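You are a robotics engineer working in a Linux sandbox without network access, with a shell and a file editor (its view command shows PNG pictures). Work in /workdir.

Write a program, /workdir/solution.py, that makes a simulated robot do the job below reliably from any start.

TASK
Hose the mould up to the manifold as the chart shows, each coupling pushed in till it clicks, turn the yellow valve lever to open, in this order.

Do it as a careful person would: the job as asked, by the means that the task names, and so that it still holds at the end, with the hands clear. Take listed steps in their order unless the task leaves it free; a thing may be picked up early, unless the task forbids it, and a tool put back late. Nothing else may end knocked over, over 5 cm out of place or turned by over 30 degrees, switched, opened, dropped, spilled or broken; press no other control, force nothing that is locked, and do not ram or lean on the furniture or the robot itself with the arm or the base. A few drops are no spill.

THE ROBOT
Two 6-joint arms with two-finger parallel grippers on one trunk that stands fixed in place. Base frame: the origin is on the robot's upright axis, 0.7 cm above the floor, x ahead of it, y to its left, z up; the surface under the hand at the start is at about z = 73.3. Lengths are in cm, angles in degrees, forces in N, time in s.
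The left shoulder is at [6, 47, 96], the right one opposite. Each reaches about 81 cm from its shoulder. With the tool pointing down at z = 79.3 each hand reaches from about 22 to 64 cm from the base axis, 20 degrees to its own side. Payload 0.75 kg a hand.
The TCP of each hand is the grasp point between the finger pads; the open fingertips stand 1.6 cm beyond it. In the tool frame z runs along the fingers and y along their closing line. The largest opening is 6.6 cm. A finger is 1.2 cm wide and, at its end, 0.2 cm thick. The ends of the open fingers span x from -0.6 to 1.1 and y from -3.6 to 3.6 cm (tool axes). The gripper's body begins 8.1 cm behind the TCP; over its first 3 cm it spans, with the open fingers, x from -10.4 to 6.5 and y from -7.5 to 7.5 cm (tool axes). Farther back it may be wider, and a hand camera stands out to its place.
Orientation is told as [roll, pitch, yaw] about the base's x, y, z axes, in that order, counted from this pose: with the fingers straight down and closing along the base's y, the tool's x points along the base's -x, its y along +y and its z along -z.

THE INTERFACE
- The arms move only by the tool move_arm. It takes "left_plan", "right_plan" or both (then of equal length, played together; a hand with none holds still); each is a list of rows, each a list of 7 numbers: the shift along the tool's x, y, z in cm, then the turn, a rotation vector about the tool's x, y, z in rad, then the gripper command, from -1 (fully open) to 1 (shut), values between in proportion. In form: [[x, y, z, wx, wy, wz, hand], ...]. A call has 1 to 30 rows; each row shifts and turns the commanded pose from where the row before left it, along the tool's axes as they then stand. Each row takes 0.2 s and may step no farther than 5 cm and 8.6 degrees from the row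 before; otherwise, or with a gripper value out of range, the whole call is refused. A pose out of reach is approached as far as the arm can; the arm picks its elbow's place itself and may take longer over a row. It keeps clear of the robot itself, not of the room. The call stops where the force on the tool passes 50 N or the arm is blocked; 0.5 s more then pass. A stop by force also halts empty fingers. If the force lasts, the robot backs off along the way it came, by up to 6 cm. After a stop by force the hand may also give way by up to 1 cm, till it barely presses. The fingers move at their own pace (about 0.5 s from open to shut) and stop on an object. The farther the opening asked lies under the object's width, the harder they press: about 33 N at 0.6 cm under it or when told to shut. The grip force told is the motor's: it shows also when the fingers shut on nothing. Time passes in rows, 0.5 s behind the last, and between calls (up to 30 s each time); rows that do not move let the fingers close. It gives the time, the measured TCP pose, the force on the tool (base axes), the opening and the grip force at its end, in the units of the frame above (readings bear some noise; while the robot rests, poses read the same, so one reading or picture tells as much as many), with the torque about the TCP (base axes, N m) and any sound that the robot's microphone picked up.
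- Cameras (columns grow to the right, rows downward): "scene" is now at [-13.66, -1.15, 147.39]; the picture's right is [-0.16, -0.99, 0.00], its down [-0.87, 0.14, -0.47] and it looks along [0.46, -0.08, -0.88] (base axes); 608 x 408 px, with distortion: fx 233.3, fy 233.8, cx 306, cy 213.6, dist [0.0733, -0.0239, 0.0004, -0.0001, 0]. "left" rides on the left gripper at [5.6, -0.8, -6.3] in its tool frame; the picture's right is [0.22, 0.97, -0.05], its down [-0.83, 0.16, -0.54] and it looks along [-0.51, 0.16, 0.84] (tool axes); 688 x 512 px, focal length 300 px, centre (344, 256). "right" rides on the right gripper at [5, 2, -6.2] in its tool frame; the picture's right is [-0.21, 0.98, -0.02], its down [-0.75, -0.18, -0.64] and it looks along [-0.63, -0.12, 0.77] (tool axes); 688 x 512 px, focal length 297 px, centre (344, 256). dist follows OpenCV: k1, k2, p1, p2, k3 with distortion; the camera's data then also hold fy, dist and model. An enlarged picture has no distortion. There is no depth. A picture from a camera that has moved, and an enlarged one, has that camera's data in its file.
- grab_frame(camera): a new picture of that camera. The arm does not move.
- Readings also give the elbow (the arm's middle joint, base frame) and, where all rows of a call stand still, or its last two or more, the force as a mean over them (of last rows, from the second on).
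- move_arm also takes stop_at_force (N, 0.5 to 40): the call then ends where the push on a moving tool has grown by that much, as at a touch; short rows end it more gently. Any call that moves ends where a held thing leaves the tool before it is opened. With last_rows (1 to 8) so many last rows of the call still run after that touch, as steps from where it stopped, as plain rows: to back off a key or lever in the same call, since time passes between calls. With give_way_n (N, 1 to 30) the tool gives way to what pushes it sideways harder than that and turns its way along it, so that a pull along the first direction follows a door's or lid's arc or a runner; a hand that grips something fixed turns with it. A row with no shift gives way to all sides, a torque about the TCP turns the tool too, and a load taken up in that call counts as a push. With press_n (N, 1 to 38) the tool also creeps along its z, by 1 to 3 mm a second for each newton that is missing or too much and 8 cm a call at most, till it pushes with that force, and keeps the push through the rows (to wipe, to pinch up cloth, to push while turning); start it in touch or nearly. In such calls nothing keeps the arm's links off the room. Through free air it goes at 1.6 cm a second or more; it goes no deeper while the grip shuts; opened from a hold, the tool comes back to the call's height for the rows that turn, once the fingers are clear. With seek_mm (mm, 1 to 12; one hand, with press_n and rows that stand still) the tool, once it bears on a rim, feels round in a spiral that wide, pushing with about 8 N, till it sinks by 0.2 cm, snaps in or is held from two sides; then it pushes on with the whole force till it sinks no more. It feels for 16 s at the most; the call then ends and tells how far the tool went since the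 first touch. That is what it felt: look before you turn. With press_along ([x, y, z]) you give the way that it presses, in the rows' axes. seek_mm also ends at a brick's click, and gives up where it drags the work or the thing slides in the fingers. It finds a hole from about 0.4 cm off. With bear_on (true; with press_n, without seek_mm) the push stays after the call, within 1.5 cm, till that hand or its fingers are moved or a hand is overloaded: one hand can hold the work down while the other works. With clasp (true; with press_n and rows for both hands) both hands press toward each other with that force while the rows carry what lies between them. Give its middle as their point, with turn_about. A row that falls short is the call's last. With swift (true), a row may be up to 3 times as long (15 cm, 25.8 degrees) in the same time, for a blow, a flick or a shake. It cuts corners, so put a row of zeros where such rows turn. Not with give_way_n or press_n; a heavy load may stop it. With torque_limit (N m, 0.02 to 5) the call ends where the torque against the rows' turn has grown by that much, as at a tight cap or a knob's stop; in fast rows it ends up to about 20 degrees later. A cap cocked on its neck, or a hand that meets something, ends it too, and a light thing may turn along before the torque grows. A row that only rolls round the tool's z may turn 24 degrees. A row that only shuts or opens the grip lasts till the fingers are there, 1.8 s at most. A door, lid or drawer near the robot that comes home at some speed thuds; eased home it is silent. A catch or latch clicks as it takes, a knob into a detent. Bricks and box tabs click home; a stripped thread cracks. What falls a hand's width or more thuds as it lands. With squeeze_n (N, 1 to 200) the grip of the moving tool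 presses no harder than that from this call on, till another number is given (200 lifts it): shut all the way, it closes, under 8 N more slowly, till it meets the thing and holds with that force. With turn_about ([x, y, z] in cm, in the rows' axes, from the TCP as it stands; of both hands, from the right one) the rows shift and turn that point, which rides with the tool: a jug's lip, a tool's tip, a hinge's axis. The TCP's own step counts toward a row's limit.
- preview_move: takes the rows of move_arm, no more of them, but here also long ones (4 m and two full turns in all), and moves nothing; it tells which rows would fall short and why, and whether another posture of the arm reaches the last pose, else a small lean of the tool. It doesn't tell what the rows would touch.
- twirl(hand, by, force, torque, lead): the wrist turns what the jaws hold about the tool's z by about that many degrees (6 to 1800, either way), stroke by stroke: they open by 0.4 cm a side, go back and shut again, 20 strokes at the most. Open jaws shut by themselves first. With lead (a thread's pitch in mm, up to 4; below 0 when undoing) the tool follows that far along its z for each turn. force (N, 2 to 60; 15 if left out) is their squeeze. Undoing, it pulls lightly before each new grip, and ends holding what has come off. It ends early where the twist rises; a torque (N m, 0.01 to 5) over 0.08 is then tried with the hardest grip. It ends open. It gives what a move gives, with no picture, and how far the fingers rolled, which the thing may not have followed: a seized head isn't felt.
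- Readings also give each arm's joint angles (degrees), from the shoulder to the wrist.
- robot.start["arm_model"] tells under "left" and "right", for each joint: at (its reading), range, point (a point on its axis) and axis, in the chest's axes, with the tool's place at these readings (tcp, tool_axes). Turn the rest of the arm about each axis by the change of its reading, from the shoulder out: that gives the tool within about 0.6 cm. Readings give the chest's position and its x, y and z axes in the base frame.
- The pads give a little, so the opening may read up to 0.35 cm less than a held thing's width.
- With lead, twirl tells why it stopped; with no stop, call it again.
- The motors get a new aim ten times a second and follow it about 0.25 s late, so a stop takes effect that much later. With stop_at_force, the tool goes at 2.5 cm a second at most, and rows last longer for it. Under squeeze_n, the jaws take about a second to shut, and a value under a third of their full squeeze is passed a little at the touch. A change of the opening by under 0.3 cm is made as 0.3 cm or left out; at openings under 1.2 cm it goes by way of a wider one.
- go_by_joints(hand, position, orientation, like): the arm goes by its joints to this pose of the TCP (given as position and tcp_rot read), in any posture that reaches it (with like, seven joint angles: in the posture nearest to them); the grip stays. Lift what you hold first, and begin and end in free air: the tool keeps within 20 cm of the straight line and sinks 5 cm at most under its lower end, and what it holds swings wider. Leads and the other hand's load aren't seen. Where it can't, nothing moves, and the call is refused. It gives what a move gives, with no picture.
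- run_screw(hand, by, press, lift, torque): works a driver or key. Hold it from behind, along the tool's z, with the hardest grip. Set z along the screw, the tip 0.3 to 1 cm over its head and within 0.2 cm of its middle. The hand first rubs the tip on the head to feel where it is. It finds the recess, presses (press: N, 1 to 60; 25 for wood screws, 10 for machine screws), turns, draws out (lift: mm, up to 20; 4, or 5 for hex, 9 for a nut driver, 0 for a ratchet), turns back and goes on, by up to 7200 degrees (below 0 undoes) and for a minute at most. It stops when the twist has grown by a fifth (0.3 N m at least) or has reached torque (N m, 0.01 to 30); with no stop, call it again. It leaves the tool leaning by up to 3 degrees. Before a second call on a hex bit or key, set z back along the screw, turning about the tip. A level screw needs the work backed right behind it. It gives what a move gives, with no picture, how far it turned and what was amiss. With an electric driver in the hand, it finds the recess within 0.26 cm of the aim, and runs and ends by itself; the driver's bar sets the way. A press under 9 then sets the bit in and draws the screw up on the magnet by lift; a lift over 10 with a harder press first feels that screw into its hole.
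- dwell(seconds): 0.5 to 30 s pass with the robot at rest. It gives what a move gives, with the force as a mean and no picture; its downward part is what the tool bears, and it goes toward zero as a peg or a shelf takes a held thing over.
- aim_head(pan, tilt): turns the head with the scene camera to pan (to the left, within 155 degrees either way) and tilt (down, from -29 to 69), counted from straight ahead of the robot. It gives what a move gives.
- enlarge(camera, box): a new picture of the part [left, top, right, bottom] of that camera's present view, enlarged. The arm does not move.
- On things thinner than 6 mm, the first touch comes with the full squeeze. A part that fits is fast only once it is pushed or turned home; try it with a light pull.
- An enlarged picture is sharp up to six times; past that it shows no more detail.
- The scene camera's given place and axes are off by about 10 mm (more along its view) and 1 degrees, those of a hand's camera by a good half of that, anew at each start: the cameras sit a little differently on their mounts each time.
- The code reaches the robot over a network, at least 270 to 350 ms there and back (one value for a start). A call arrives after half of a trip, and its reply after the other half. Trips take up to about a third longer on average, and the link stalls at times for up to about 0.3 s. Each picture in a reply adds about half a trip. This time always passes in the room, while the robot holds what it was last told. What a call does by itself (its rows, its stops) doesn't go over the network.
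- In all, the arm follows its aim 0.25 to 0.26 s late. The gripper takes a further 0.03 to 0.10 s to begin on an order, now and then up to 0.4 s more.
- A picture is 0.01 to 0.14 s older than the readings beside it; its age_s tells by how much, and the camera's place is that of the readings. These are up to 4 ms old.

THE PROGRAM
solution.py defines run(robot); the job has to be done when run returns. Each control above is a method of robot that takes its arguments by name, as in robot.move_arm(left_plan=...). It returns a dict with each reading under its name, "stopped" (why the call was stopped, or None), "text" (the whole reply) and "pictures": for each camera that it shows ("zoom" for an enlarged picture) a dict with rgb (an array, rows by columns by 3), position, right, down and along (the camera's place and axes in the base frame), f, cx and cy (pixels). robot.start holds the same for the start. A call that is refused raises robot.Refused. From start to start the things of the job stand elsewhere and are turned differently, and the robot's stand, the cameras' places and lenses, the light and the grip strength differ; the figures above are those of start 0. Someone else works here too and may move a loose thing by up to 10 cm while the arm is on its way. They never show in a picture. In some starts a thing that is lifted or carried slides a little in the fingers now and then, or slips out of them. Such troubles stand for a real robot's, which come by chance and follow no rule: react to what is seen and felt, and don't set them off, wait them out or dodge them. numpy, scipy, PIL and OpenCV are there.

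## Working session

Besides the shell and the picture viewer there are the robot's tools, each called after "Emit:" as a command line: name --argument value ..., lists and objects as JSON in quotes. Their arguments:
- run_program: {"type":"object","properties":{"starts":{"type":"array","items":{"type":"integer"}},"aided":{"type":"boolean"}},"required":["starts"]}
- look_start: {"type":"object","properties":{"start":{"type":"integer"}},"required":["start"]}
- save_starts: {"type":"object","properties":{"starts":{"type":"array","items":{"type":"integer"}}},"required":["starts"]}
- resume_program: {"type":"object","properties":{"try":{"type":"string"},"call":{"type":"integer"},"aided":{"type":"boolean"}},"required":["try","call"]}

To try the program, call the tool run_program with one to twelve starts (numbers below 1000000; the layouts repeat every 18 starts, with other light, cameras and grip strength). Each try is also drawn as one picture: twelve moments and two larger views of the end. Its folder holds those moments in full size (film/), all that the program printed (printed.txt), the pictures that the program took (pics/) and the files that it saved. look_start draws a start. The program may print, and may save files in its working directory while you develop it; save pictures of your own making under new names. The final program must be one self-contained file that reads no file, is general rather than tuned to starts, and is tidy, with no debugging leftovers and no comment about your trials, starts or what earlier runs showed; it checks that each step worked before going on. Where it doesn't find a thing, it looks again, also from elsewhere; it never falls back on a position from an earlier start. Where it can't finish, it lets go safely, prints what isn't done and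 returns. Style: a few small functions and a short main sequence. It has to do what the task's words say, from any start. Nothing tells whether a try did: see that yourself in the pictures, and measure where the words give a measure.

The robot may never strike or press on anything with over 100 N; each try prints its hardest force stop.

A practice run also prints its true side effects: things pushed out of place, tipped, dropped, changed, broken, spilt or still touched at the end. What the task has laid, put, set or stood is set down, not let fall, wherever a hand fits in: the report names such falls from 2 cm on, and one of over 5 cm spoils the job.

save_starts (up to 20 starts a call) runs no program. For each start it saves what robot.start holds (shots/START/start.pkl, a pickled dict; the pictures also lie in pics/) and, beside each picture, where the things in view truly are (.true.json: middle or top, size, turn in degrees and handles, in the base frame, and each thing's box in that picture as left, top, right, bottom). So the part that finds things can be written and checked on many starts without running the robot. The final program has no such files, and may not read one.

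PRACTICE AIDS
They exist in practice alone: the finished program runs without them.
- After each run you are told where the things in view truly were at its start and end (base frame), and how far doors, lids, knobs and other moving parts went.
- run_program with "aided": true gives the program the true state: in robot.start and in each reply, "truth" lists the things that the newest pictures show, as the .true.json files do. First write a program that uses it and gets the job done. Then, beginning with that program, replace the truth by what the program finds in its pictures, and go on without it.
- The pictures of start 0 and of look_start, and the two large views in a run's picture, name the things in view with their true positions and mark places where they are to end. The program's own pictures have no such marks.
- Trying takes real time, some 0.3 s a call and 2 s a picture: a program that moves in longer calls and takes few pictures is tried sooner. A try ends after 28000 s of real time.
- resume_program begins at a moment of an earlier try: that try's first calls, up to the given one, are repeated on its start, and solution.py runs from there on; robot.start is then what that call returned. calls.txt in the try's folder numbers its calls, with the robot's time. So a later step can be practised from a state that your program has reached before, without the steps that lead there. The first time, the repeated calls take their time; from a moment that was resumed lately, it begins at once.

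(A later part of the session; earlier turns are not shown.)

```bash
cd /workdir && cat src/a_geom* src/b_view* src/c_models*
```

```text
"""Hose the mould up to the manifold as the chart shows, then open the valve.

Lengths are in cm, poses are 4x4 matrices. A block's frame lies in the middle of its
row of ports, with x into the ports and z up. A coupling's frame lies in the middle
of its sleeve, with x toward its tip.
"""
from collections import namedtuple
from contextlib import suppress
from functools import partial
from itertools import chain, combinations, product
from operator import itemgetter

import cv2
import numpy as np
from numpy.linalg import inv, norm
from scipy import ndimage
from scipy.optimize import least_squares
from scipy.sparse.csgraph import dijkstra
from scipy.spatial import KDTree
from scipy.spatial.transform import Rotation


class Failed(Exception):
    """A step did not work."""


class Stopped(Failed):
    """A move ended early."""


# ---------------------------------------------------------------- geometry

FLAT = np.array([1, 1, 0])


def frame(position=(0, 0, 0), roll=0, pitch=0, yaw=0):
    pose = np.eye(4)
    pose[:3, :3] = Rotation.from_euler("xyz", [roll, pitch, yaw], degrees=True).as_matrix()
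    pose[:3, 3] = position
    return pose


def twist(step):
    """The pose made of a shift and a rotation vector."""
    pose = np.eye(4)
    pose[:3, :3] = cv2.Rodrigues(np.asarray(step[3:], float))[0]
    pose[:3, 3] = step[:3]
    return pose


def untwist(pose):
    return np.r_[pose[:3, 3], Rotation.from_matrix(pose[:3, :3]).as_rotvec()]


def steps(poses):
    return np.array([untwist(inv(before) @ after) for before, after in zip(poses, poses[1:])])


def place(pose, points):
    return np.asarray(points, float) @ pose[:3, :3].T + pose[:3, 3]


def raised(pose, height):
    return frame((0, 0, height)) @ pose


def unit(vectors):
    return vectors / (norm(vectors, axis=-1, keepdims=True) + 1e-9)


def distance(points, others):
    """How far each point is from the nearest of the others."""
    return KDTree(np.reshape(others, (-1, 3))).query(points)[0]


def heading(pose):
    return np.degrees(np.arctan2(pose[1, 0], pose[0, 0]))


def wrap(degrees):
    return (degrees + 180) % 360 - 180


def pointing(position, axis):
    """The frame at `position` with x along `axis` and y level."""
    x, y, z = unit(np.asarray(axis, float))
    return frame(position, 0, -np.degrees(np.arcsin(z)), np.degrees(np.arctan2(y, x)))


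# ---------------------------------------------------------------- pictures

CHANNELS = {"brass": (0.3, 0.7, -1), "red": (1, -1, 0), "blue": (-1, 0, 1),
            "white": (0.3, 0.5, 0.2), "black": (-0.3, -0.5, -0.2)}

# Points on a thing's edges, the directions along and out of them, and the colour inside.
Outline = namedtuple("Outline", "points along outward colours")


class View:
    """A white-balanced picture with the pose of its camera."""

    def __init__(self, picture):
        rgb = np.asarray(picture["rgb"], np.float32)
        sample = rgb[::4, ::4].reshape(-1, 3)
        sample = sample[(sample.min(1) > 55) & (sample.max(1) < 245)]
        sample = sample[np.ptp(sample, axis=1) < 0.3 * sample.max(1)]
        if len(sample) > 100:
            rgb = rgb / np.median(sample / sample.mean(1, keepdims=True), axis=0)
        self.rgb = rgb
        self.size = np.array(rgb.shape[1::-1])
        self.hidden = np.zeros(rgb.shape[:2], np.uint8)
        self.f, self.centre = picture["f"], np.array([picture["cx"], picture["cy"]])
        self.pose = np.eye(4)
        self.pose[:3] = np.transpose([picture[k] for k in ("right", "down", "along", "position")])

    def project(self, points):
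        local = (np.asarray(points) - self.pose[:3, 3]) @ self.pose[:3, :3]
        return local[..., :2] / np.maximum(local[..., 2:], 0.1) * self.f + self.centre - 0.5

    def rays(self, pixels):
        flat = (np.asarray(pixels) + 0.5 - self.centre) / self.f
        return unit(np.concatenate([flat, np.ones_like(flat[..., :1])], -1) @ self.pose[:3, :3].T)

    def on_level(self, pixels, z):
        rays = self.rays(pixels)
        return self.pose[:3, 3] + rays * (z - self.pose[2, 3]) / np.minimum(rays[..., 2:], -1e-3)

    def scale(self, point):
        """Pixels to the cm at that point."""
        return self.f / max((point - self.pose[:3, 3]) @ self.pose[:3, 2], 1)

    def shows(self, pixels, margin=2):
        return np.all((pixels > margin) & (pixels < self.size - 1 - margin), axis=-1)

    def hide(self, points):
        """Leave out the part of the picture that a body with these corners covers."""
        cv2.fillConvexPoly(self.hidden, cv2.convexHull(np.int32(self.project(points))), 1)

    def sample(self, pixels, image=None):
        image = self.rgb if image is None else image
        if image.ndim == 3:
            return np.stack([self.sample(pixels, image[..., i]) for i in range(3)], -1)
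        return ndimage.map_coordinates(image, [pixels[..., 1], pixels[..., 0]], order=1,
                                       mode="nearest")


def join(outlines):
    return Outline(*(np.concatenate(field) for field in zip(*outlines)))


def circle(middle, radius, colour, outward=1, axes=(1, 2), count=28):
    turn = np.linspace(0, 2 * np.pi, count, endpoint=False)
    plane = np.eye(3)[list(axes)]
    spokes = np.c_[np.cos(turn), np.sin(turn)] @ plane
    along = np.c_[-np.sin(turn), np.cos(turn)] @ plane
    return Outline(middle + radius * spokes, along, outward * spokes, np.full(count, colour))


def line(start, end, outward, colour, count=8):
    along = np.subtract(end, start)
    return Outline(start + np.linspace(0.1, 0.9, count)[:, None] * along,
                   np.tile(unit(along), (count, 1)), np.tile(outward, (count, 1)),
                   np.full(count, colour))


def rectangle(middle, size, colour, axes=(1, 2)):
    a, b = np.eye(3)[list(axes)] * np.reshape(size, (2, 1)) / 2
    return join(line(middle + side - half, middle + side + half, unit(side), colour)
                for side, half in ((a, b), (-a, b), (b, a), (-b, a)))


def has_colour(rgb, colour):
    red, green, blue = np.moveaxis(rgb, -1, 0)
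    top = rgb.max(-1) + 12
    if colour == "brass":
        return (green - blue > 0.2 * top) & (red > green) & (green - blue > 0.8 * (red - green))
    if colour == "red":
        return (red - green > 0.3 * top) & (green - blue < 0.45 * (red - green))
    if colour == "blue":
        return (blue - red > 0.3 * top) & (blue - green > 0.14 * top)
    return np.ptp(rgb, axis=-1) < 0.25 * top


def find_edges(view, pose, outline, reach):
    """Search across the outline; give the points found, their normals and pixels."""
    pixels = view.project(place(pose, outline.points))
    along, outward = (view.project(place(pose, outline.points + 0.02 * way)) - pixels
                      for way in (outline.along, outline.outward))
    normals = unit(along[:, ::-1] * [1, -1])
    normals *= np.sign(np.sum(normals * outward, axis=1, keepdims=True))
    across = np.arange(-np.ceil(reach) - 3, np.ceil(reach) + 3.1, 0.5)
    probes = pixels[:, None] + across[:, None] * normals[:, None]
    rgb = view.sample(probes)
    level = np.einsum("nsc,nc->ns", rgb, np.array([CHANNELS[c] for c in outline.colours]))
    fall = -ndimage.gaussian_filter1d(level, 2, axis=1, order=1, mode="nearest") * 2
    inside = np.roll(rgb, 4, axis=1)
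    fits = (fall >= np.roll(fall, 1, 1)) & (fall > np.roll(fall, -1, 1)) & (abs(across) <= reach)
    fits &= (fall > 1.5 + 0.035 * inside.max(-1)) & (view.sample(probes, view.hidden) == 0)
    for colour in set(outline.colours):
        fits[outline.colours == colour] &= has_colour(inside[outline.colours == colour], colour)
    best = np.argmax(fits * fall * (1 - 0.5 * (across / reach) ** 2), axis=1)
    rows = np.flatnonzero(fits.any(1) & view.shows(pixels, 4))
    before, peak, after = (fall[rows, best[rows] + k] for k in (-1, 0, 1))
    offset = across[best[rows]] + 0.25 * (before - after) / (before - 2 * peak + after)
    return rows, normals[rows], pixels[rows] + offset[:, None] * normals[rows]


def fit(view, pose, outline, reach, slack):
    """Move `pose` till the outline lies on the picture's edges.

    `outline` may be a function of the camera's place in the thing's frame; `reach` is how
    far the search begins, and `slack` how far (cm, degrees) each freedom may be off
    `pose`. Gives the pose and, for each outline point in sight, whether an edge lies on it.
    """
    prior, step = pose, np.zeros(6)
    stiffness = 4 / np.r_[slack[:3], np.radians(slack[3:])] ** 2
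    first = max(2.0, reach * view.scale(pose[:3, 3]))
    for span in [*np.geomspace(first, 2, 6), 2]:
        edges = outline(place(inv(pose), view.pose[:3, 3])) if callable(outline) else outline
        rows, normals, pixels = find_edges(view, pose, edges, span)

        def misses(step):
            shown = view.project(place(prior @ twist(step), edges.points[rows]))
            return np.sum((shown - pixels) * normals, axis=1)

        slope = np.transpose([misses(step + d) - misses(step) for d in 1e-4 * np.eye(6)]) * 1e4
        for _ in range(6):
            miss = misses(step)
            weighted = slope.T / ((0.3 * span) ** 2 + miss ** 2)
            step = step - np.linalg.solve(weighted @ slope + np.diag(stiffness),
                                          weighted @ miss + stiffness * step)
        pose = prior @ twist(step)
    hits = np.zeros(len(edges.points), bool)
    hits[rows] = abs(misses(step)) < 1.2
    return pose, hits[view.sample(view.project(place(pose, edges.points)), view.hidden) == 0]


# ---------------------------------------------------------------- shapes of the things

PORT_HEIGHT = 5.5
SLEEVE_RADIUS = 0.9
SLEEVE = list(product((-0.6, 0, 0.6), (-0.55, 0, 0.55), [0]))
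COLLAR, TIP = 1.73, 2.99
EXIT = (-3.93, 0, 0)  # where the hose leaves a plugged coupling, in the port's frame
LONGEST_HOSE = 43
# Cylinders (from, to, radius, colour): tip, collar, sleeve, ferrule and hose.
COUPLING = [(COLLAR, TIP, 0.41, "brass"), (1.24, COLLAR, 0.805, "brass"),
            (-1.24, 1.24, SLEEVE_RADIUS, None), (-2.2, -1.24, 0.6, "white"),
            (-4.2, -2.2, 0.45, "white")]
# Left to right, as on the chart: the block of each port and its y there.
PORTS = {"RETURN": ("manifold", 3.2), "FLOW": ("manifold", -3.2), "1": ("mould", 8.4),
         "2": ("mould", 2.8), "3": ("mould", -2.8), "4": ("mould", -8.4)}
# Each block as boxes between two corners: body, valve stem and shut lever; body and top plate.
SOLIDS = {"manifold": [((0, -6.2, -6), (5.5, 6.2, 2.3)), ((1.9, -4, 0), (3.5, 0, 4.2)),
                       ((2, -1.1, 0), (3.4, 4.5, 5.3))],
          "mould": [((0, -11.5, -6), (14, 11.5, 2.1)), ((2.8, -13, -6), (15, 13, 4.7))]}

# Spots are (point, look, weight) and serve the coarse search; the outline serves the fit.
Shape = namedtuple("Shape", "spots outline")


def ring(y):
    return join([circle((0, y, 0), 1.048, "brass"), circle((0, y, 0), 0.753, "brass", -1),
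                 circle((0, y, 0), 0.478, "black")])


def mould_shape():
    spots, edges = [((8.5, 0, 5.1), "light", -0.5)], []
    for y in (PORTS[name][1] for name in "1234"):
        spots += [((1.44, y, 2.04), "light", 1), ((0, y, -2.8), "light", 1), ((0, y, 0), "ring", 1)]
        edges += [ring(y), rectangle((0, y, -2.8), (2.02, 1.83), "white"),
                  rectangle((1.44, y, 2.04), (1.84, 2.02), "white", (0, 1))]
    spots += [((1.44, y, 2.04), "light", -1) for y in (-5.6, 0, 5.6)]
    for radius, weight in ((1.9, 0.4), (4.2, -0.4)):
        disc = circle((8.5, 0, 5.1), radius, "white", axes=(0, 1), count=6)
        spots += [(point, "light", weight) for point in disc.points]
    return Shape(spots, join(edges))


def manifold_shape():
    spots, edges = [((2.7, y, 4.6), "brass", 1.5) for y in (0.7, 2, 3.3)], []
    spots += [((2.7, -3.2, 3), "ring", 1), ((1, 3.8, 2.1), "light", 1)]
    for y, colour in ((3.2, "red"), (-3.2, "blue")):
        spots += [((0, y + side, -2.8), colour, 1) for side in (-1.7, 0, 1.7)]
        spots += [((0, y, 0), "ring", 1)]
        edges += [ring(y), rectangle((0, y, -2.81), (5.4, 1.61), colour)]
    return Shape(spots, join(edges))


def finger(width, side, ups):
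    """Corners of a finger at that opening, so many cm up from its tip, in the hand's frame."""
    return [(x, side * (width / 2 + y), up - 1.4) for up in ups
            for x in (-0.95 - 0.21 * up, 0.07 + 0.35 * up)
            for y in (0.1 * up - 0.01, 0.22 + min(0.43 * up, 2.6))]


def fingers_shape():
    """The ends of the wide open fingers, in the hand's frame."""
    edges = []
    for side in (-1, 1):
        front, back = (0.05, 3.29 * side, -1.37), (-0.93, 3.29 * side, -1.37)
        edges += [line(front, (1.1, 3.575 * side, 1.63), (1, 0, 0), "black", 15),
                  line(back, front, (0, 0, -1), "black", 9),
                  line((-0.93, 3.49 * side, -1.37), (-1.34, 4.35 * side, 0.63), (-1, 0, 0),
                       "black", 15)]
    edges = join(edges)
    spots = [(point - 0.25 * sign * out, "dark", sign) for sign in (-1, 1)
             for point, out in zip(edges.points[::3], edges.outward[::3])]
    return Shape(spots, edges)


SHAPES = {"mould": mould_shape(), "manifold": manifold_shape(), "fingers": fingers_shape()}


def entry(eye, points, part):
    """How far on the way from `eye` to each point a part is met (1 at the point)."""
    start, end, radius, _ = part
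    way = points - eye
    a = np.sum(way[:, 1:] ** 2, axis=1) + 1e-9
    b = way[:, 1:] @ eye[1:]
    root = b * b - a * (eye[1:] @ eye[1:] - radius ** 2)
    ends = np.sort((np.array([start, end]) - eye[0]) / (way[:, :1] + 1e-9))
    first = np.maximum((-b - np.sqrt(abs(root))) / a, ends[:, 0])
    last = np.minimum((-b + np.sqrt(abs(root))) / a, ends[:, 1])
    return np.where((root > 0) & (first < last), first, np.inf)


def coupling_outline(colour, eye):
    """The edges of a coupling that show from `eye`."""
    parts = [(*part[:3], part[3] or colour) for part in COUPLING]
    seen = []
    for part in parts[:-2]:
        start, end, radius, shade = part
        edges = []
        for side in (-1, 1):
            turn = np.arctan2(eye[2], eye[1]) + side * np.arccos(min(radius / norm(eye[1:]), 1))
            out = np.array([0, np.cos(turn), np.sin(turn)])
            edges.append(line(radius * out + (start, 0, 0), radius * out + (end, 0, 0), out, shade,
                              3 + int(4 * (end - start))))
            x = end if side > 0 else start
            rim = circle((x, 0, 0), radius, shade, count=24)
            near = rim.outward @ eye > radius
            rim.outward[near] = (side, 0, 0)
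            edges.append([field[near != (side * (eye[0] - x) > 0)] for field in rim])
        edges = join(edges)
        clear = np.ones(len(edges.points), bool)
        for other in parts:
            if other is not part:
                met = entry(eye, edges.points + 0.03 * edges.outward, other)
                clear &= np.isinf(met) if other[3] == shade else met > 0.99
        seen.append([field[clear] for field in edges])
    return join(seen)
```

```bash
cd /workdir && cat src/d_find* src/e_arm*
```

```text
# ---------------------------------------------------------------- finding things

BENCH_MIDDLE = np.array([52.0, 0, 79])


def blur(image, sigma):
    return cv2.GaussianBlur(image.astype(np.float32), (0, 0), sigma)


def look_map(view, look, sigma):
    """How much each part of the picture has that look, up to 1."""
    brightness = view.rgb.max(-1)
    if look == "light":
        level = np.log(view.rgb.min(-1) + 40)
        return np.clip((blur(level, sigma) - blur(level, 4 * sigma)) * 4, -0.3, 1)
    if look == "ring":
        return np.interp(look_map(view, "brass", sigma), [0, 0.15, 0.45, 0.7], [0, 1, 1, 0])
    if look == "dark":
        return blur(brightness < 0.62 * np.percentile(brightness, 75), sigma)
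    match = has_colour(blur(view.rgb, 0.7), look)
    if look == "black":
        around = ndimage.grey_closing(blur(view.rgb[..., 1], sigma), int(25 * sigma) + 1)
        match = match * np.interp((blur(brightness, sigma) + 5) / (around + 5), [0.4, 0.85], [1, 0])
    return blur(match, sigma)


def grid(*spans):
    """All combinations of steps; a span is (half width, step)."""
    ticks = [np.arange(-round(half / step), round(half / step) + 1) * step for half, step in spans]
    return np.stack(np.meshgrid(*ticks, indexing="ij"), -1).reshape(-1, len(spans))


def search(view, spots, maps, places, yaws):
    """The level pose, out of these places and yaws, where the spots look most as they should."""
    best = -np.inf, None
    for yaw in yaws:
        score = np.zeros(len(places))
        turn = frame(yaw=yaw)
        for point, look, weight in spots:
            pixels = np.rint(view.project(places + place(turn, point))).astype(int)
            shown = view.shows(pixels, 0)
            score[shown] += weight * maps[look][pixels[shown, 1], pixels[shown, 0]]
        if score.max() > best[0]:
            best = score.max(), frame(places[score.argmax()], yaw=yaw)
    return best


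def coarse_pose(view, shape, places, yaws, grain=0.5):
    sigma = grain * view.scale(places.mean(0))
    maps = {look: look_map(view, look, sigma) for look in {spot[1] for spot in shape.spots}}
    return search(view, shape.spots, maps, places, yaws)[1]


def find_block(view, name, guess, span, tilt):
    """The pose of the mould or manifold near `guess`, or None."""
    shape = SHAPES[name]
    places = guess[:3, 3] + grid((span, 0.4), (span, 0.4), (span, 1)) @ view.pose[:3, :3].T
    pose = coarse_pose(view, shape, places, heading(guess) + np.arange(-9, 10, 3))
    outline = shape.outline
    if name == "mould" and unit(place(inv(pose), view.pose[:3, 3]))[0] > -0.25:
        outline = Outline(*(field[outline.points[:, 0] > 0.1] for field in outline))
    pose, hits = fit(view, pose, outline, 0.6, (3, 3, 3, tilt, tilt, 6))
    return pose if hits.mean() > 0.42 else None


def find_camera_mount(view):
    """The true pose of a hand's camera, given a view of its open fingers in the hand's frame."""
    shape = SHAPES["fingers"]
    places = grid((1.4, 0.1), (1.4, 0.1), (2.6, 0.2)) @ view.pose[:3, :3].T
    pose = coarse_pose(view, shape, places, [0], grain=0.08)
    pose, hits = fit(view, pose, shape.outline, 0.25, (2, 2, 2, 0.4, 0.4, 0.4))
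    return inv(pose) @ view.pose if hits.mean() > 0.8 else None


def read_chart(view):
    """The ports of each hose, from the colour of the line under each of the chart's dots."""
    brass = has_colour(blur(view.rgb, 0.7), "brass")
    _, _, stats, dots = cv2.connectedComponentsWithStats(brass.astype(np.uint8))
    width, height, area = stats[:, 2:].T
    dots = dots[(area > 12) & (area > 0.6 * width * height) & (width < 2 * height) & (width < 40)]
    dots = dots[np.argsort(dots[:, 0])]
    for first, last in combinations(dots, 2):
        along = last - first
        down = along[::-1] * [-1, 1]
        u, v = np.array([along, down]) @ (dots - first).T / (along @ along)
        row = dots[(abs(v) < 0.012) & (abs(u - 0.5) < 0.51)]
        if len(row) != len(PORTS):
            continue
        chart = {"blue": [], "black": [], "red": []}
        for port, dot in zip(PORTS, row):
            rgb = view.sample(dot + 0.06 * down + np.linspace(-0.04, 0.04, 41)[:, None] * along)
            ink = rgb[rgb.min(1).argmin()]
            chart[next((c for c in ("red", "blue") if has_colour(ink, c)), "black")].append(port)
        if all(len(ports) == 2 for ports in chart.values()):
            return chart
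    return None


def blobs(mask, least):
    _, _, stats, middles = cv2.connectedComponentsWithStats(mask.astype(np.uint8))
    return middles[1:][stats[1:, 4] >= least]


def middle_line(points, start):
    """The longest line through these points near `start`, in order from there to its far end."""
    near = KDTree(points).query_ball_point(np.unique(np.round(points), axis=0), 1.2)
    points = np.array([points[rows].mean(0) for rows in near if len(rows) > 12] or [start])
    gaps = norm(points[:, None] - points, axis=2)
    along = dijkstra(gaps ** 1.5 * (gaps < 5))
    far = norm(points - start, axis=1)
    along = along[np.argmax(np.isfinite(along) @ np.maximum(40 - far, 1) - far)]
    return points[np.argsort(along)[:np.isfinite(along).sum()]]


def fit_coupling(view, colour, guesses, reach, slack):
    """The best fit from these guesses: the share of its outline that shows, and its pose."""
    best = -1, None
    for guess in guesses:
        if best[0] < 0.75:
            pose, hits = fit(view, guess, partial(coupling_outline, colour), reach, slack)
            coloured = has_colour(view.sample(view.project(place(pose, SLEEVE))), colour)
            score = hits.sum() / max(len(hits), 55) * (coloured.mean() > 0.3)
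            if score > best[0] + 0.08:
                best = score, pose
    return best


def find_couplings(view, colour, height, leeway):
    """The couplings of that colour that lie about level near that height, the clearest first."""
    spots = [(point, colour, 1 / 9) for point in SLEEVE]
    spots += [((0, y, 0), colour, -0.15) for y in (-1.5, 1.5)]
    spots += [((x, 0, z), "brass", 0.35) for x, z in ((1.55, 0.75), (2.2, 0.3), (2.7, 0.1))]
    spots += [((-1.9, 0, 0.55), colour, -0.2), ((-3, 0, 0), colour, 0.2), ((0, 0, 0), "brass", -1)]
    eye = view.pose[:3, 3]
    scale = view.f / (1.25 * (eye[2] - height))
    maps = {look: look_map(view, look, 0.12 * scale) for look in (colour, "brass")}
    tips = view.on_level(blobs(maps["brass"] > 0.4, 0.1 * scale ** 2), height)
    found = []
    for tip in tips[norm(tips - eye, axis=1) < 2.4 * (eye[2] - height)]:
        places = tip + grid((3, 0.25), (3, 0.25), (0, 1))
        score, pose = search(view, spots, maps, places, range(0, 360, 12))
        if score > 1:
            guesses = [pose @ frame((0, -yaw / 25, 0), yaw=yaw) for yaw in (0, -12, 12, -24, 24)]
            score, pose = fit_coupling(view, colour, guesses, 0.4, (5, 5, leeway, 0.1, 15, 20))
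            filled = view.sample(view.project(place(pose, SLEEVE)), maps[colour]).mean()
            if score > 0.6 and filled > 0.4:
                found.append((score, pose))
    found = [pose for _, pose in sorted(found, key=itemgetter(0), reverse=True)]
    return [pose for i, pose in enumerate(found)
            if all(norm(pose[:3, 3] - other[:3, 3]) > 1.5 for other in found[:i])]
# ---------------------------------------------------------------- the arms

OPEN = 6.6
BODY = 18.5  # the robot's own front
# Corners of the hand's rail and bracket, and of its camera in the camera's frame.
PALM = [*product((-2.8, 2.8), (-7.5, -5, -2, 2, 5, 7.5), [8.1]),
        *product((6.5, 10.4), (-2.2, 2.2), [9.6])]
CAMERA = list(product((-1, 1), (-1, 1), (-2, 0)))
JOINT_RANGES = np.array([[-120, -40, 18, -85, 10, -168], [120, 78.5, 152, 85, 120, 168]])
STIFFNESS = np.array([7000, 30000, 30000, 7500, 15000, 1000])  # of the joints, N cm a radian
SLACK = np.radians([0.4, 2.2, 1.4, 0.8, 1.2, 0.8])  # what a joint's command loses in turning back
MOST_LAG = np.radians(6.7)  # a joint that lags much more counts as blocked


def about_y(angle):
    c, s = np.cos(angle), np.sin(angle)
    return np.array([[c, 0, s], [0, 1, 0], [-s, 0, c]])


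def about_z(angle):
    c, s = np.cos(angle), np.sin(angle)
    return np.array([[c, -s, 0], [s, c, 0], [0, 0, 1]])


class Arm:
    """One arm. Its hand's frame lies at the TCP: x away from the camera, z up the fingers."""

    def __init__(self, robot, side):
        self.robot, self.side, self.reply = robot, side, robot.start
        model = robot.start["arm_model"][side]
        points = np.array(model["point"])
        self.shoulder = points[1] + robot.start["chest position"]
        self.links = norm(np.diff([points[1], points[3], points[5], model["tcp"]], axis=0), axis=1)
        self.home = frame((27, np.sign(self.shoulder[1]) * 52, 108))
        self.offsets = np.zeros(6)  # true joint angles less the motors' angles
        self.aim, self.jaws = self.pose(), OPEN
        self.given_mount = inv(self.aim) @ View(robot.start["pictures"][side]).pose
        self.mount = self.given_mount
        self.lead = np.zeros(6)  # how far the command has to run ahead of the hand
        self.sounds = []

    def __getitem__(self, reading):
        return self.reply[f"{self.side}_{reading}"]

    def angles(self):
        return self.joints(frame(self["position"], *self["tcp_rot"])) + self.offsets

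    def pose(self):
        return self.pose_at(self.angles())

    def joints(self, pose):
        """The joint angles for that pose, or for the nearest one that the arm stretches to."""
        upper, fore, hand = self.links
        wrist = pose[:3, 3] + hand * pose[:3, 2] - self.shoulder
        bend = (wrist @ wrist - upper ** 2 - fore ** 2) / (2 * upper * fore)
        elbow = np.arccos(np.clip(bend, -1, np.cos(np.radians(JOINT_RANGES[0, 2] - 1))))
        shoulder = np.arccos(unit(wrist)[2]) - np.angle(upper + fore * np.exp(1j * elbow))
        waist = np.arctan2(wrist[1], wrist[0])
        rest = (about_z(waist) @ about_y(shoulder + elbow)).T @ pose[:3, :3] * [-1, 1, -1]
        way = np.copysign(1, rest[0, 2])
        return np.array([waist, shoulder, elbow, np.arctan2(way * rest[1, 2], way * rest[0, 2]),
                         way * np.arccos(rest[2, 2]),
                         np.arctan2(way * rest[2, 1], -way * rest[2, 0])])

    def pose_at(self, joints):
        upper = about_z(joints[0]) @ about_y(joints[1])
        fore = upper @ about_y(joints[2])
        hand = fore @ about_z(joints[3]) @ about_y(joints[4]) @ about_z(joints[5])
        pose = np.eye(4)
        pose[:3, :3] = hand * [-1, 1, -1]
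        pose[:3, 3] = self.shoulder + self.links @ [upper[:, 2], fore[:, 2], hand[:, 2]]
        return pose

    def spare(self, pose):
        """Degrees left before a joint leaves its useful range; below 0 out of reach."""
        return np.min((np.degrees(self.joints(pose)) - JOINT_RANGES) * [[1], [-1]])

    def corners(self, width):
        """Points on the outside of the hand at that opening, in the hand's frame."""
        fingers = finger(width, 1, range(8)) + finger(width, -1, range(8))
        return np.r_[fingers, PALM, place(self.mount, CAMERA)]

    def within_reach(self, pose):
        ahead = max(0, BODY - place(pose, self.corners(0))[:, 0].min())
        return self.pose_at(self.joints(frame((ahead, 0, 0)) @ pose))

    def path(self, start, goal, count):
        """Poses along the straight line, turned as the joints would turn them."""
        poses = [self.pose_at(joints)
                 for joints in np.linspace(self.joints(start), self.joints(goal), count + 1)]
        for pose, position in zip(poses, np.linspace(start[:3, 3], goal[:3, 3], count + 1)):
            pose[:3, 3] = position
        return [start, *map(self.within_reach, poses[1:])]

    def move(self, *poses, step=3.0, rest=1):
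        """Lead the commanded pose through these poses, by so many cm a row."""
        rows = []
        for pose in poses:
            pose = self.pose_at(self.joints(pose) - self.offsets)
            sizes = norm(steps(self.path(self.aim, pose, 8)).reshape(-1, 2, 3), axis=2) * [8, 190]
            path = self.path(self.aim, pose, int(sizes.max() / step) + 1)
            rows += list(steps(path))
            self.aim = path[-1]
        rows = [[*map(float, row * np.tile([-1, 1, -1], 2)), float(1 - 2 * self.jaws / OPEN)]
                for row in rows + [np.zeros(6)] * rest]
        for i in range(0, len(rows), 30):
            self.reply = self.robot.move_arm(**{f"{self.side}_plan": rows[i:i + 30]})
            if self.reply.get("heard"):
                self.sounds.append(self.reply["heard"])
                note('heard', self.reply["heard"])  #DEV
            self.check_arrival()

    def check_arrival(self):
        if self.reply["stopped"] or "out of reach" in self.reply["text"]:
            note('STOP', [v for k, v in self.reply.items() if k == 'stopped' or 'reach' in k])  #DEV
            self.aim = frame(self["position"], *self["tcp_rot"])
            raise Stopped(f"the {self.side} arm was stopped")

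    def swing(self, pose):
        """Go by the joints. This also sets the commanded pose anew."""
        self.reply = self.robot.go_by_joints(
            hand=self.side, position=pose[:3, 3].tolist(),
            orientation=Rotation.from_matrix(pose[:3, :3]).as_euler("xyz", degrees=True).tolist(),
            like=np.degrees(np.insert(self.joints(pose), 2, 0)).tolist())
        self.aim = pose
        self.check_arrival()

    def go_home(self):
        """Leave the head camera's view."""
        self.swing(self.home)

    def ease(self, *poses, learn=0.0):
        """Glide through near poses, and learn that share of the miss at the last. Gives the miss.

        The joints stick and jump in small moves, but trail an even move always alike.
        """
        self.move(*(pose @ twist(self.lead) for pose in poses), step=0.6)
        miss = untwist(inv(poses[-1]) @ self.pose())
        self.lead = self.lead - learn * miss
        return miss

    def press(self, pose, point, force, step=0.6):
        """Command the joints so far past `pose` that the hand exerts that force at `point`."""
        joints = self.joints(pose @ twist(self.lead))
        local = place(inv(self.pose_at(joints)), point)
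        levers = [(place(self.pose_at(joints + d), local) - point) * 1e4 for d in 1e-4 * np.eye(6)]
        ahead = joints + levers @ force / STIFFNESS - self.angles()
        self.move(self.pose_at(self.angles() + ahead.clip(-MOST_LAG, MOST_LAG)), step=step)

    def grip(self, width):
        self.jaws = width
        self.move()

    def look(self, point=None, width=None):
        """The camera's view, or its enlarged view of so many cm around a point."""
        camera = self.pose() @ self.mount
        view = take_view(self.robot, self.side, camera, point, width)
        view.pose = camera
        for side in (-1, 1):
            if self.jaws or side * self.mount[1, 3] > self["opening"] / 2:
                view.hide(place(self.pose(), finger(self["opening"], side, (0, 5))))
        return view


def take_view(robot, name, camera=None, point=None, width=None):
    if point is None:
        return View(robot.grab_frame(camera=name)["pictures"][name])
    lens = View(robot.start["pictures"][name])
    lens.pose = camera
    half = lens.size / 2 * np.clip(width * lens.scale(point) / lens.size[0], 1 / 6, 0.95)
    middle = np.clip(lens.project(point), half, lens.size - half)
    box = [int(edge) for edge in np.r_[middle - half, middle + half]]
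    return View(robot.enlarge(camera=name, box=box)["pictures"]["zoom"])
```

```bash
cd /workdir && cat src/f_bench* src/g_plan*
```

```text
# ---------------------------------------------------------------- the bench

class Bench:
    """What is known of the work, in one frame that both arms and the head camera share."""

    def __init__(self, robot):
        self.robot = robot
        self.arms = [Arm(robot, "left"), Arm(robot, "right")]
        self.blocks, self.hoses, self.chart, self.plugged = {}, {}, None, set()
        self.head, self.head_fix = None, np.eye(4)

    def aim_head(self, pan, tilt):
        self.robot.aim_head(pan=pan, tilt=tilt)
        self.head = take_view(self.robot, "scene").pose

    def look(self, point, width):
        camera = self.head @ self.head_fix
        view = take_view(self.robot, "scene", camera, np.asarray(point, float), width)
        view.pose = camera
        return view

    def port(self, name):
        block, y = PORTS[name]
        return self.blocks[block] @ frame((0, y, 0))

    def colour(self, name):
        return next(colour for colour, names in self.chart.items() if name in names)

    def anchors(self, colour):
        """Where that hose leaves the ports that it is plugged into."""
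        return [place(self.port(name), EXIT) for name in self.chart[colour] if name in self.plugged]

    def top(self):
        return self.blocks["manifold"][2, 3] - PORT_HEIGHT


def first_found(what, attempts):
    for found in attempts:
        if found is not None:
            return found
    raise Failed(f"{what} was not found")


def find_block_anywhere(bench, view, name):
    """Look closely at the likeliest places of a block in this view of the head camera."""
    places = BENCH_MIDDLE + grid((28, 0.7), (45, 0.7), (0, 1))
    for _ in range(3):
        guess = coarse_pose(view, SHAPES[name], places, range(-115, 116, 5), grain=0.6)
        pose = find_block(bench.look(guess[:3, 3], 40), name, guess, 1, 1)
        if pose is not None:
            return pose
        places = places[norm(places - guess[:3, 3], axis=1) > 4]
    return None


def overviews(bench):
    for pan, tilt, y, width in ((-4, 52, 5, 125), (15, 45, 25, 90), (-10, 48, -10, 90), (0, 50, 0, 150)):
        bench.aim_head(pan, tilt)
        yield bench.look(BENCH_MIDDLE + (3, y, 0), width)


def finger_views(arm):
    for yaw in (0, 25, -25, 50, -50):
        arm.move(frame((32, arm.home[1, 3] * 0.55, 100), yaw=yaw), rest=2)
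        view = take_view(arm.robot, arm.side)
        view.pose = arm.given_mount
        yield view


def viewpoints(arm, block, count):
    """Widely different poses, well above the work, from which the hand sees a block's ports."""
    poses = []
    for yaw, tilt, roll, far in product((0, -20, 20, -40, 40), (32, 22, 0), (0, -20, 20), (27, 34)):
        down = np.radians(tilt + 42 if tilt else 40)
        sight = arm.mount[:3, 3] * (1, -2 if tilt == 0 else 0, 1) + far * np.array([np.cos(down), 0, -np.sin(down)])
        pose = frame(block[:3, 3], roll, -tilt, heading(block) + yaw) @ frame(-sight)
        if arm.spare(pose) > 5 and pose[2, 3] > block[2, 3] + 10 and 28 < pose[0, 3] < 56:
            poses.append(pose)
    chosen = poses[:1]
    while 0 < len(chosen) < min(count, len(poses)):
        chosen.append(max(poses, key=lambda p: min(norm(p[:3, :3] - q[:3, :3]) for q in chosen)))
    return sorted(chosen, key=heading)


def solve_offsets(bench, sightings):
    """Fit the arms' joint offsets and the blocks' level poses to what the hands have seen."""
    seen = dict(bench.blocks)

    def misfit(x):
        for arm, offsets in zip(bench.arms, x[:12].reshape(2, 6)):
            arm.offsets = np.radians(offsets)
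        for (name, pose), step in zip(seen.items(), x[12:].reshape(2, 4)):
            bench.blocks[name] = frame(pose[:3, 3] + step[:3], yaw=heading(pose) + step[3])
        errors = [untwist(inv(bench.blocks[name]) @ arm.pose_at(angles + arm.offsets) @ relative)
                  for arm, angles, name, relative in sightings]
        misfit.e = np.array(errors)  #DEV
        return np.r_[np.ravel(errors / np.repeat([0.12, 0.01], 3)),
                     x / np.r_[[0.7, 0.7, 0.7, 3, 3, 3] * 2, [5] * 8]]

    misfit(least_squares(misfit, np.zeros(20), loss="soft_l1", f_scale=2).x)
    note('calib', len(sightings), np.sqrt((misfit.e**2).mean(0))*[1,1,1,57,57,57], *[np.degrees(a.offsets) for a in bench.arms], *bench.blocks.values())  #DEV
    return seen


def align_head(bench, view, seen):
    """Correct the head camera's pose so that it sees the blocks where the hands do."""
    def pixels(blocks):
        return np.ravel(np.concatenate([view.project(place(blocks[name], SHAPES[name].outline.points[::9]))
                                        for name in seen]))

    def misfit(step):
        view.pose = bench.head @ twist(step)
        return np.r_[(pixels(bench.blocks) - wanted) / 0.5, step / np.repeat([1.5, 0.015], 3)]

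    view.pose = bench.head
    wanted = pixels(seen)
    bench.head_fix = twist(least_squares(misfit, np.zeros(6)).x)
    note('head', bench.head_fix)  #DEV


def survey(bench):
    """Read the chart, find the blocks, and calibrate cameras and arms on them."""
    for arm in bench.arms:
        arm.mount = first_found("a finger", map(find_camera_mount, finger_views(arm)))
        arm.go_home()
    bench.chart = first_found("the chart", map(read_chart, overviews(bench)))
    for view in overviews(bench):
        bench.blocks = {name: find_block_anywhere(bench, view, name) for name in SOLIDS}
        if all(pose is not None for pose in bench.blocks.values()):
            break
    else:
        raise Failed("the mould or the manifold was not found")
    sightings = []
    for arm in bench.arms:
        for name, block in bench.blocks.items():
            for pose in viewpoints(arm, block, 4):
                arm.move(pose, rest=3)
                found = find_block(arm.look(block[:3, 3], 36), name, block, 5, 8)
                note('sight', arm.side, name, arm.pose(), found)  #DEV
                if found is not None:
                    sightings.append((arm, arm.angles(), name, inv(arm.pose()) @ found))
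        arm.move(raised(arm.pose(), 8), rest=0)
        arm.go_home()
        if sum(sighting[0] is arm for sighting in sightings) < 2:
            raise Failed(f"the {arm.side} hand does not see the ports")
    align_head(bench, view, solve_offsets(bench, sightings))




# ---------------------------------------------------------------- room and reach

# Poses of a coupling in the hand, by how far the hand leans back over the hose.
GRIPS = {tilt: frame((-0.4, 0, -0.85), pitch=tilt) for tilt in range(-2, 29, 6)}
STRADDLE = 3.3  # the opening that passes over a sleeve

Way = namedtuple("Way", "comfort arm grip")


def clearances(bench, points):
    """How far these points are from the blocks and the plugged couplings."""
    solids = [(bench.blocks[name], *box, 0) for name in SOLIDS for box in SOLIDS[name]]
    solids += [(bench.port(name), (-6, 0, 0), (0, 0, 0), SLEEVE_RADIUS) for name in bench.plugged]
    least = np.inf
    for pose, low, high, rounding in solids:
        local = place(inv(pose), points)
        least = np.minimum(least, norm(local - np.clip(local, low, high), axis=-1) - rounding)
    return least


def comfort(bench, arm, pose):
    """Up to 1 where the hand has room and reach to spare, below 0 where it can't go."""
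    points = place(pose, arm.corners(STRADDLE))
    room = min(clearances(bench, points).min(), points[:, 0].min() - BODY)
    return min(arm.spare(pose) / 25, 2.5 * (room - 0.2), 1)


def lane(bench, name):
    """The length and the bend (degrees a cm) of a run-up to that port with room for the hose."""
    def room(choice):
        length, bend = choice
        start = bench.port(name) @ frame(yaw=bend * (length + 0.6)) @ frame((-length - TIP, 0, 0))
        return min(clearances(bench, place(start, [(-2.2, 0, 0), (-4.2, 0, 0)])).min(), 0.6)

    return max([(3, 0), (1.4, 0), (1.4, 4), (1.4, -4)], key=room)


def at_port(bench, name, roll, grip, depth, aside=0):
    """The hand's pose when the tip is at that depth, in the lane or beside it."""
    skew = lane(bench, name)[1] * (0.6 - depth + 4 * abs(aside))
    return (bench.port(name) @ frame(yaw=skew) @ frame((depth - TIP, 0, 0), roll)
            @ frame((0, aside, 0)) @ inv(grip))


def best_roll(bench, arm, grip, name):
    """The comfort of plugging with this grip, and the sideways lean that gives it."""
    def worst(roll):
        return min(comfort(bench, arm, end @ frame(roll=roll) @ inv(grip))
                   for end in ends) * (1 - abs(roll) / 100)

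    ends = [at_port(bench, name, 0, frame(), depth)
            for depth in (-lane(bench, name)[0], TIP - COLLAR)]
    return max((worst(roll), roll) for roll in range(-36, 37, 6))


def plugging_ways(bench, name):
    """The better ways to reach that port, with their comfort as a share of the best."""
    ways = [Way(best_roll(bench, arm, grip, name)[0] * (1 - abs(tilt - 16) / 40), arm, grip)
            for arm, (tilt, grip) in product(bench.arms, GRIPS.items())]
    best = max(way.comfort for way in ways)
    if best <= 0:
        raise Failed(f"no hand can get at port {name}")
    return [way._replace(comfort=way.comfort / best) for way in ways if way.comfort > 0.35 * best]


def span(bench, colour):
    """The length of a taut hose between its ports, round the mould's nearer corner if need be."""
    start, end = (place(inv(bench.blocks["mould"]) @ bench.port(name), EXIT)
                  for name in bench.chart[colour])
    corner = np.array([-0.5, np.copysign(12, start[1]), 0])
    hindered = abs(start[1]) > 12 and np.cross(corner - end, start - end)[2] * start[1] < 0
    return norm(start - corner) + norm(end - corner) if hindered else norm(start - end)


def plugging_order(bench):
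    """The ports that can be served: the mould's own loop from the right, the rest from the left."""
    def turn(name):
        across = any(PORTS[port][0] == "manifold" for port in bench.chart[bench.colour(name)])
        return list(PORTS).index(name) * (1 if across else -1)

    order = sorted(PORTS, key=turn)
    for colour, (first, last) in bench.chart.items():
        if span(bench, colour) > LONGEST_HOSE:
            print(f"The {colour} hose does not reach from port {first} to port {last}.")
            order.remove(last)
    return order


def carrying_ways(bench):
    return [Way(1 - abs(tilt - 22) / 40, arm, grip)
            for arm, (tilt, grip) in product(bench.arms, GRIPS.items())]


def best_way(bench, ways, *ends):
    """The best of these ways for a hand that also has to reach a coupling at these poses."""
    def rated(way):
        rest = min(comfort(bench, way.arm, end @ inv(way.grip)) for end in ends)
        return way._replace(comfort=min(way.comfort, 2 * rest))

    return max(map(rated, ways), key=itemgetter(0), default=Way(-1, None, None))


def room_at(bench, colour, places, above=0):
    """How far fingers that come down on these places stay from the blocks and the other hoses."""
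    others = np.concatenate([points for other, points in bench.hoses.items() if other != colour])
    others = others[others[:, 2] > bench.top() + above]
    flare = np.interp(others[:, 2] - bench.top(), [1, 4], [0, 2])
    gaps = norm((places[..., None, :] - others) * FLAT, axis=-1) - flare
    return np.minimum(gaps.min(-1, initial=np.inf), clearances(bench, places) - 1)


def free_spot(bench, name, end):
    """The way to carry that end to a free spot from where a hand gets on to its port; the spot."""
    def merit(spot):
        room = room_at(bench, colour, place(spot, [(-3, 0, 0), (0, 0, 0), (2, 0, 0)])).min()
        return (6 * min(room, 4) - norm(spot[:3, 3] - place(port, (-16, 0, 0)))
                - 0.7 * norm(spot[:3, 3] - end[:3, 3]))

    colour, port, onward = bench.colour(name), bench.port(name), plugging_ways(bench, name)
    places = (45, 0, bench.top() + SLEEVE_RADIUS) + grid((18, 1.5), (45, 1.5), (0, 1))
    for anchor in bench.anchors(colour):
        places = places[norm(places - anchor, axis=1) < max(norm(place(port, EXIT) - anchor), 24)]
    spots = [frame(point, yaw=np.clip(heading(pointing(point, point - end[:3, 3])), -most, most))
             for point in places for most in (20, 50)]
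    for least, spot in product((0.3, 0.05), sorted(spots, key=merit, reverse=True)[:700]):
        if best_way(bench, onward, spot).comfort > least:
            way = best_way(bench, carrying_ways(bench), end, spot)
            if way.comfort > 0.05:
                return way, spot
    raise Failed("no hand can bring the coupling to a free spot")


def best_tug(bench, colour, end):
    """The way to draw the end at that place into the open, and the hose's poses in that pull."""
    own, tugs = bench.hoses[colour], []
    pulls = np.concatenate([circle(0, far, "", axes=(0, 1), count=12).points for far in (6, 10)])
    for point in own[(own[:, 2] < bench.top() + 2) & (distance(own, end) > 4)][::2]:
        near = own[distance(own, point) < 2]
        axis = np.linalg.svd(near - near.mean(0))[2][0] * FLAT
        point = np.r_[point[:2], bench.top() + 0.7]
        goals, leash = point + pulls, norm(end - point)
        merits = (8 * min(room_at(bench, colour, point), 3.5) - leash - 0.3 * norm(pulls, axis=1)
                  + 4 * room_at(bench, colour, np.linspace(point[None], goals, 5)).min(0).clip(0, 3)
                  + 6 * room_at(bench, colour, goals + leash * unit(end - goals)).clip(0, 5))
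        draws = distance(goals, end) > leash + 3
        for anchor in bench.anchors(colour):
            draws &= distance(goals, anchor) < norm(point - anchor) + 1
        tugs += [(merit, pointing(point, way), pointing(goal, way))
                 for merit, goal in zip(merits[draws], goals[draws]) for way in (axis, -axis)]
    for _, *poses in sorted(tugs, key=itemgetter(0), reverse=True):
        way = best_way(bench, carrying_ways(bench), *poses)
        if way.comfort > 0.2:
            return way, *poses
    raise Failed(f"no hand can get at the {colour} hose")


def route(bench, arm, colour, goal):
    """Poses that lead a held coupling round the blocks, and round or else over hanging hoses."""
    def lifted(pose, height):
        return raised(pose, bench.top() + height - pose[2, 3])

    def room(poses):
        points = np.concatenate([place(pose, body) for pose in poses])
        return clearances(bench, points).min() if min(map(arm.spare, poses)) > -4 else -1

    def cost(poses):
        places = np.array([pose[:3, 3] for pose in poses])
        low = places[0, 2] < bench.top() + PORT_HEIGHT
        gaps = distance(np.linspace(places[::2], places[1:2], 12) * FLAT, loops * FLAT)
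        crossing = gaps.min() < min(5, 0.9 * gaps[0].min())
        for anchor in bench.anchors(colour):
            first, middle, last = distance(places, anchor)
            crossing += 3.0 * (middle > max(first, 24 if low else last) + 1)
        return (norm(places[1] - midway[:3, 3]) * (1 if low else 3)
                + crossing * (200 if low else 40))

    start, body = arm.pose(), np.r_[arm.corners(2), [(2.6, 0, -2), (-3, 0, -1), (0, 0, -1.8)]]
    loops = np.reshape([point for other, points in bench.hoses.items() for point in points
                        if len(bench.anchors(other)) == 2], (-1, 3))
    midway = lifted(arm.path(start, goal, 2)[1], 9.3)
    routes = [(lifted(start, z), lifted(frame(aside) @ midway, z), lifted(goal, max(z, 9.3)))
              for z in (3.5, 9.3, 11.5, 14.5) for aside in grid((18, 3), (18, 3), (0, 1))]
    for first, via, last in sorted(routes, key=cost):
        needed = np.clip(0.8 * room([first, last]), 0.8, 2.5)
        if room([via]) > needed < room(arm.path(first, via, 8) + arm.path(via, last, 8)):
            note('route', first[:3, 3], via[:3, 3], last[:3, 3], cost((first, via, last)))  #DEV
            return first, via, last
    raise Failed("there is no way round the blocks")
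```

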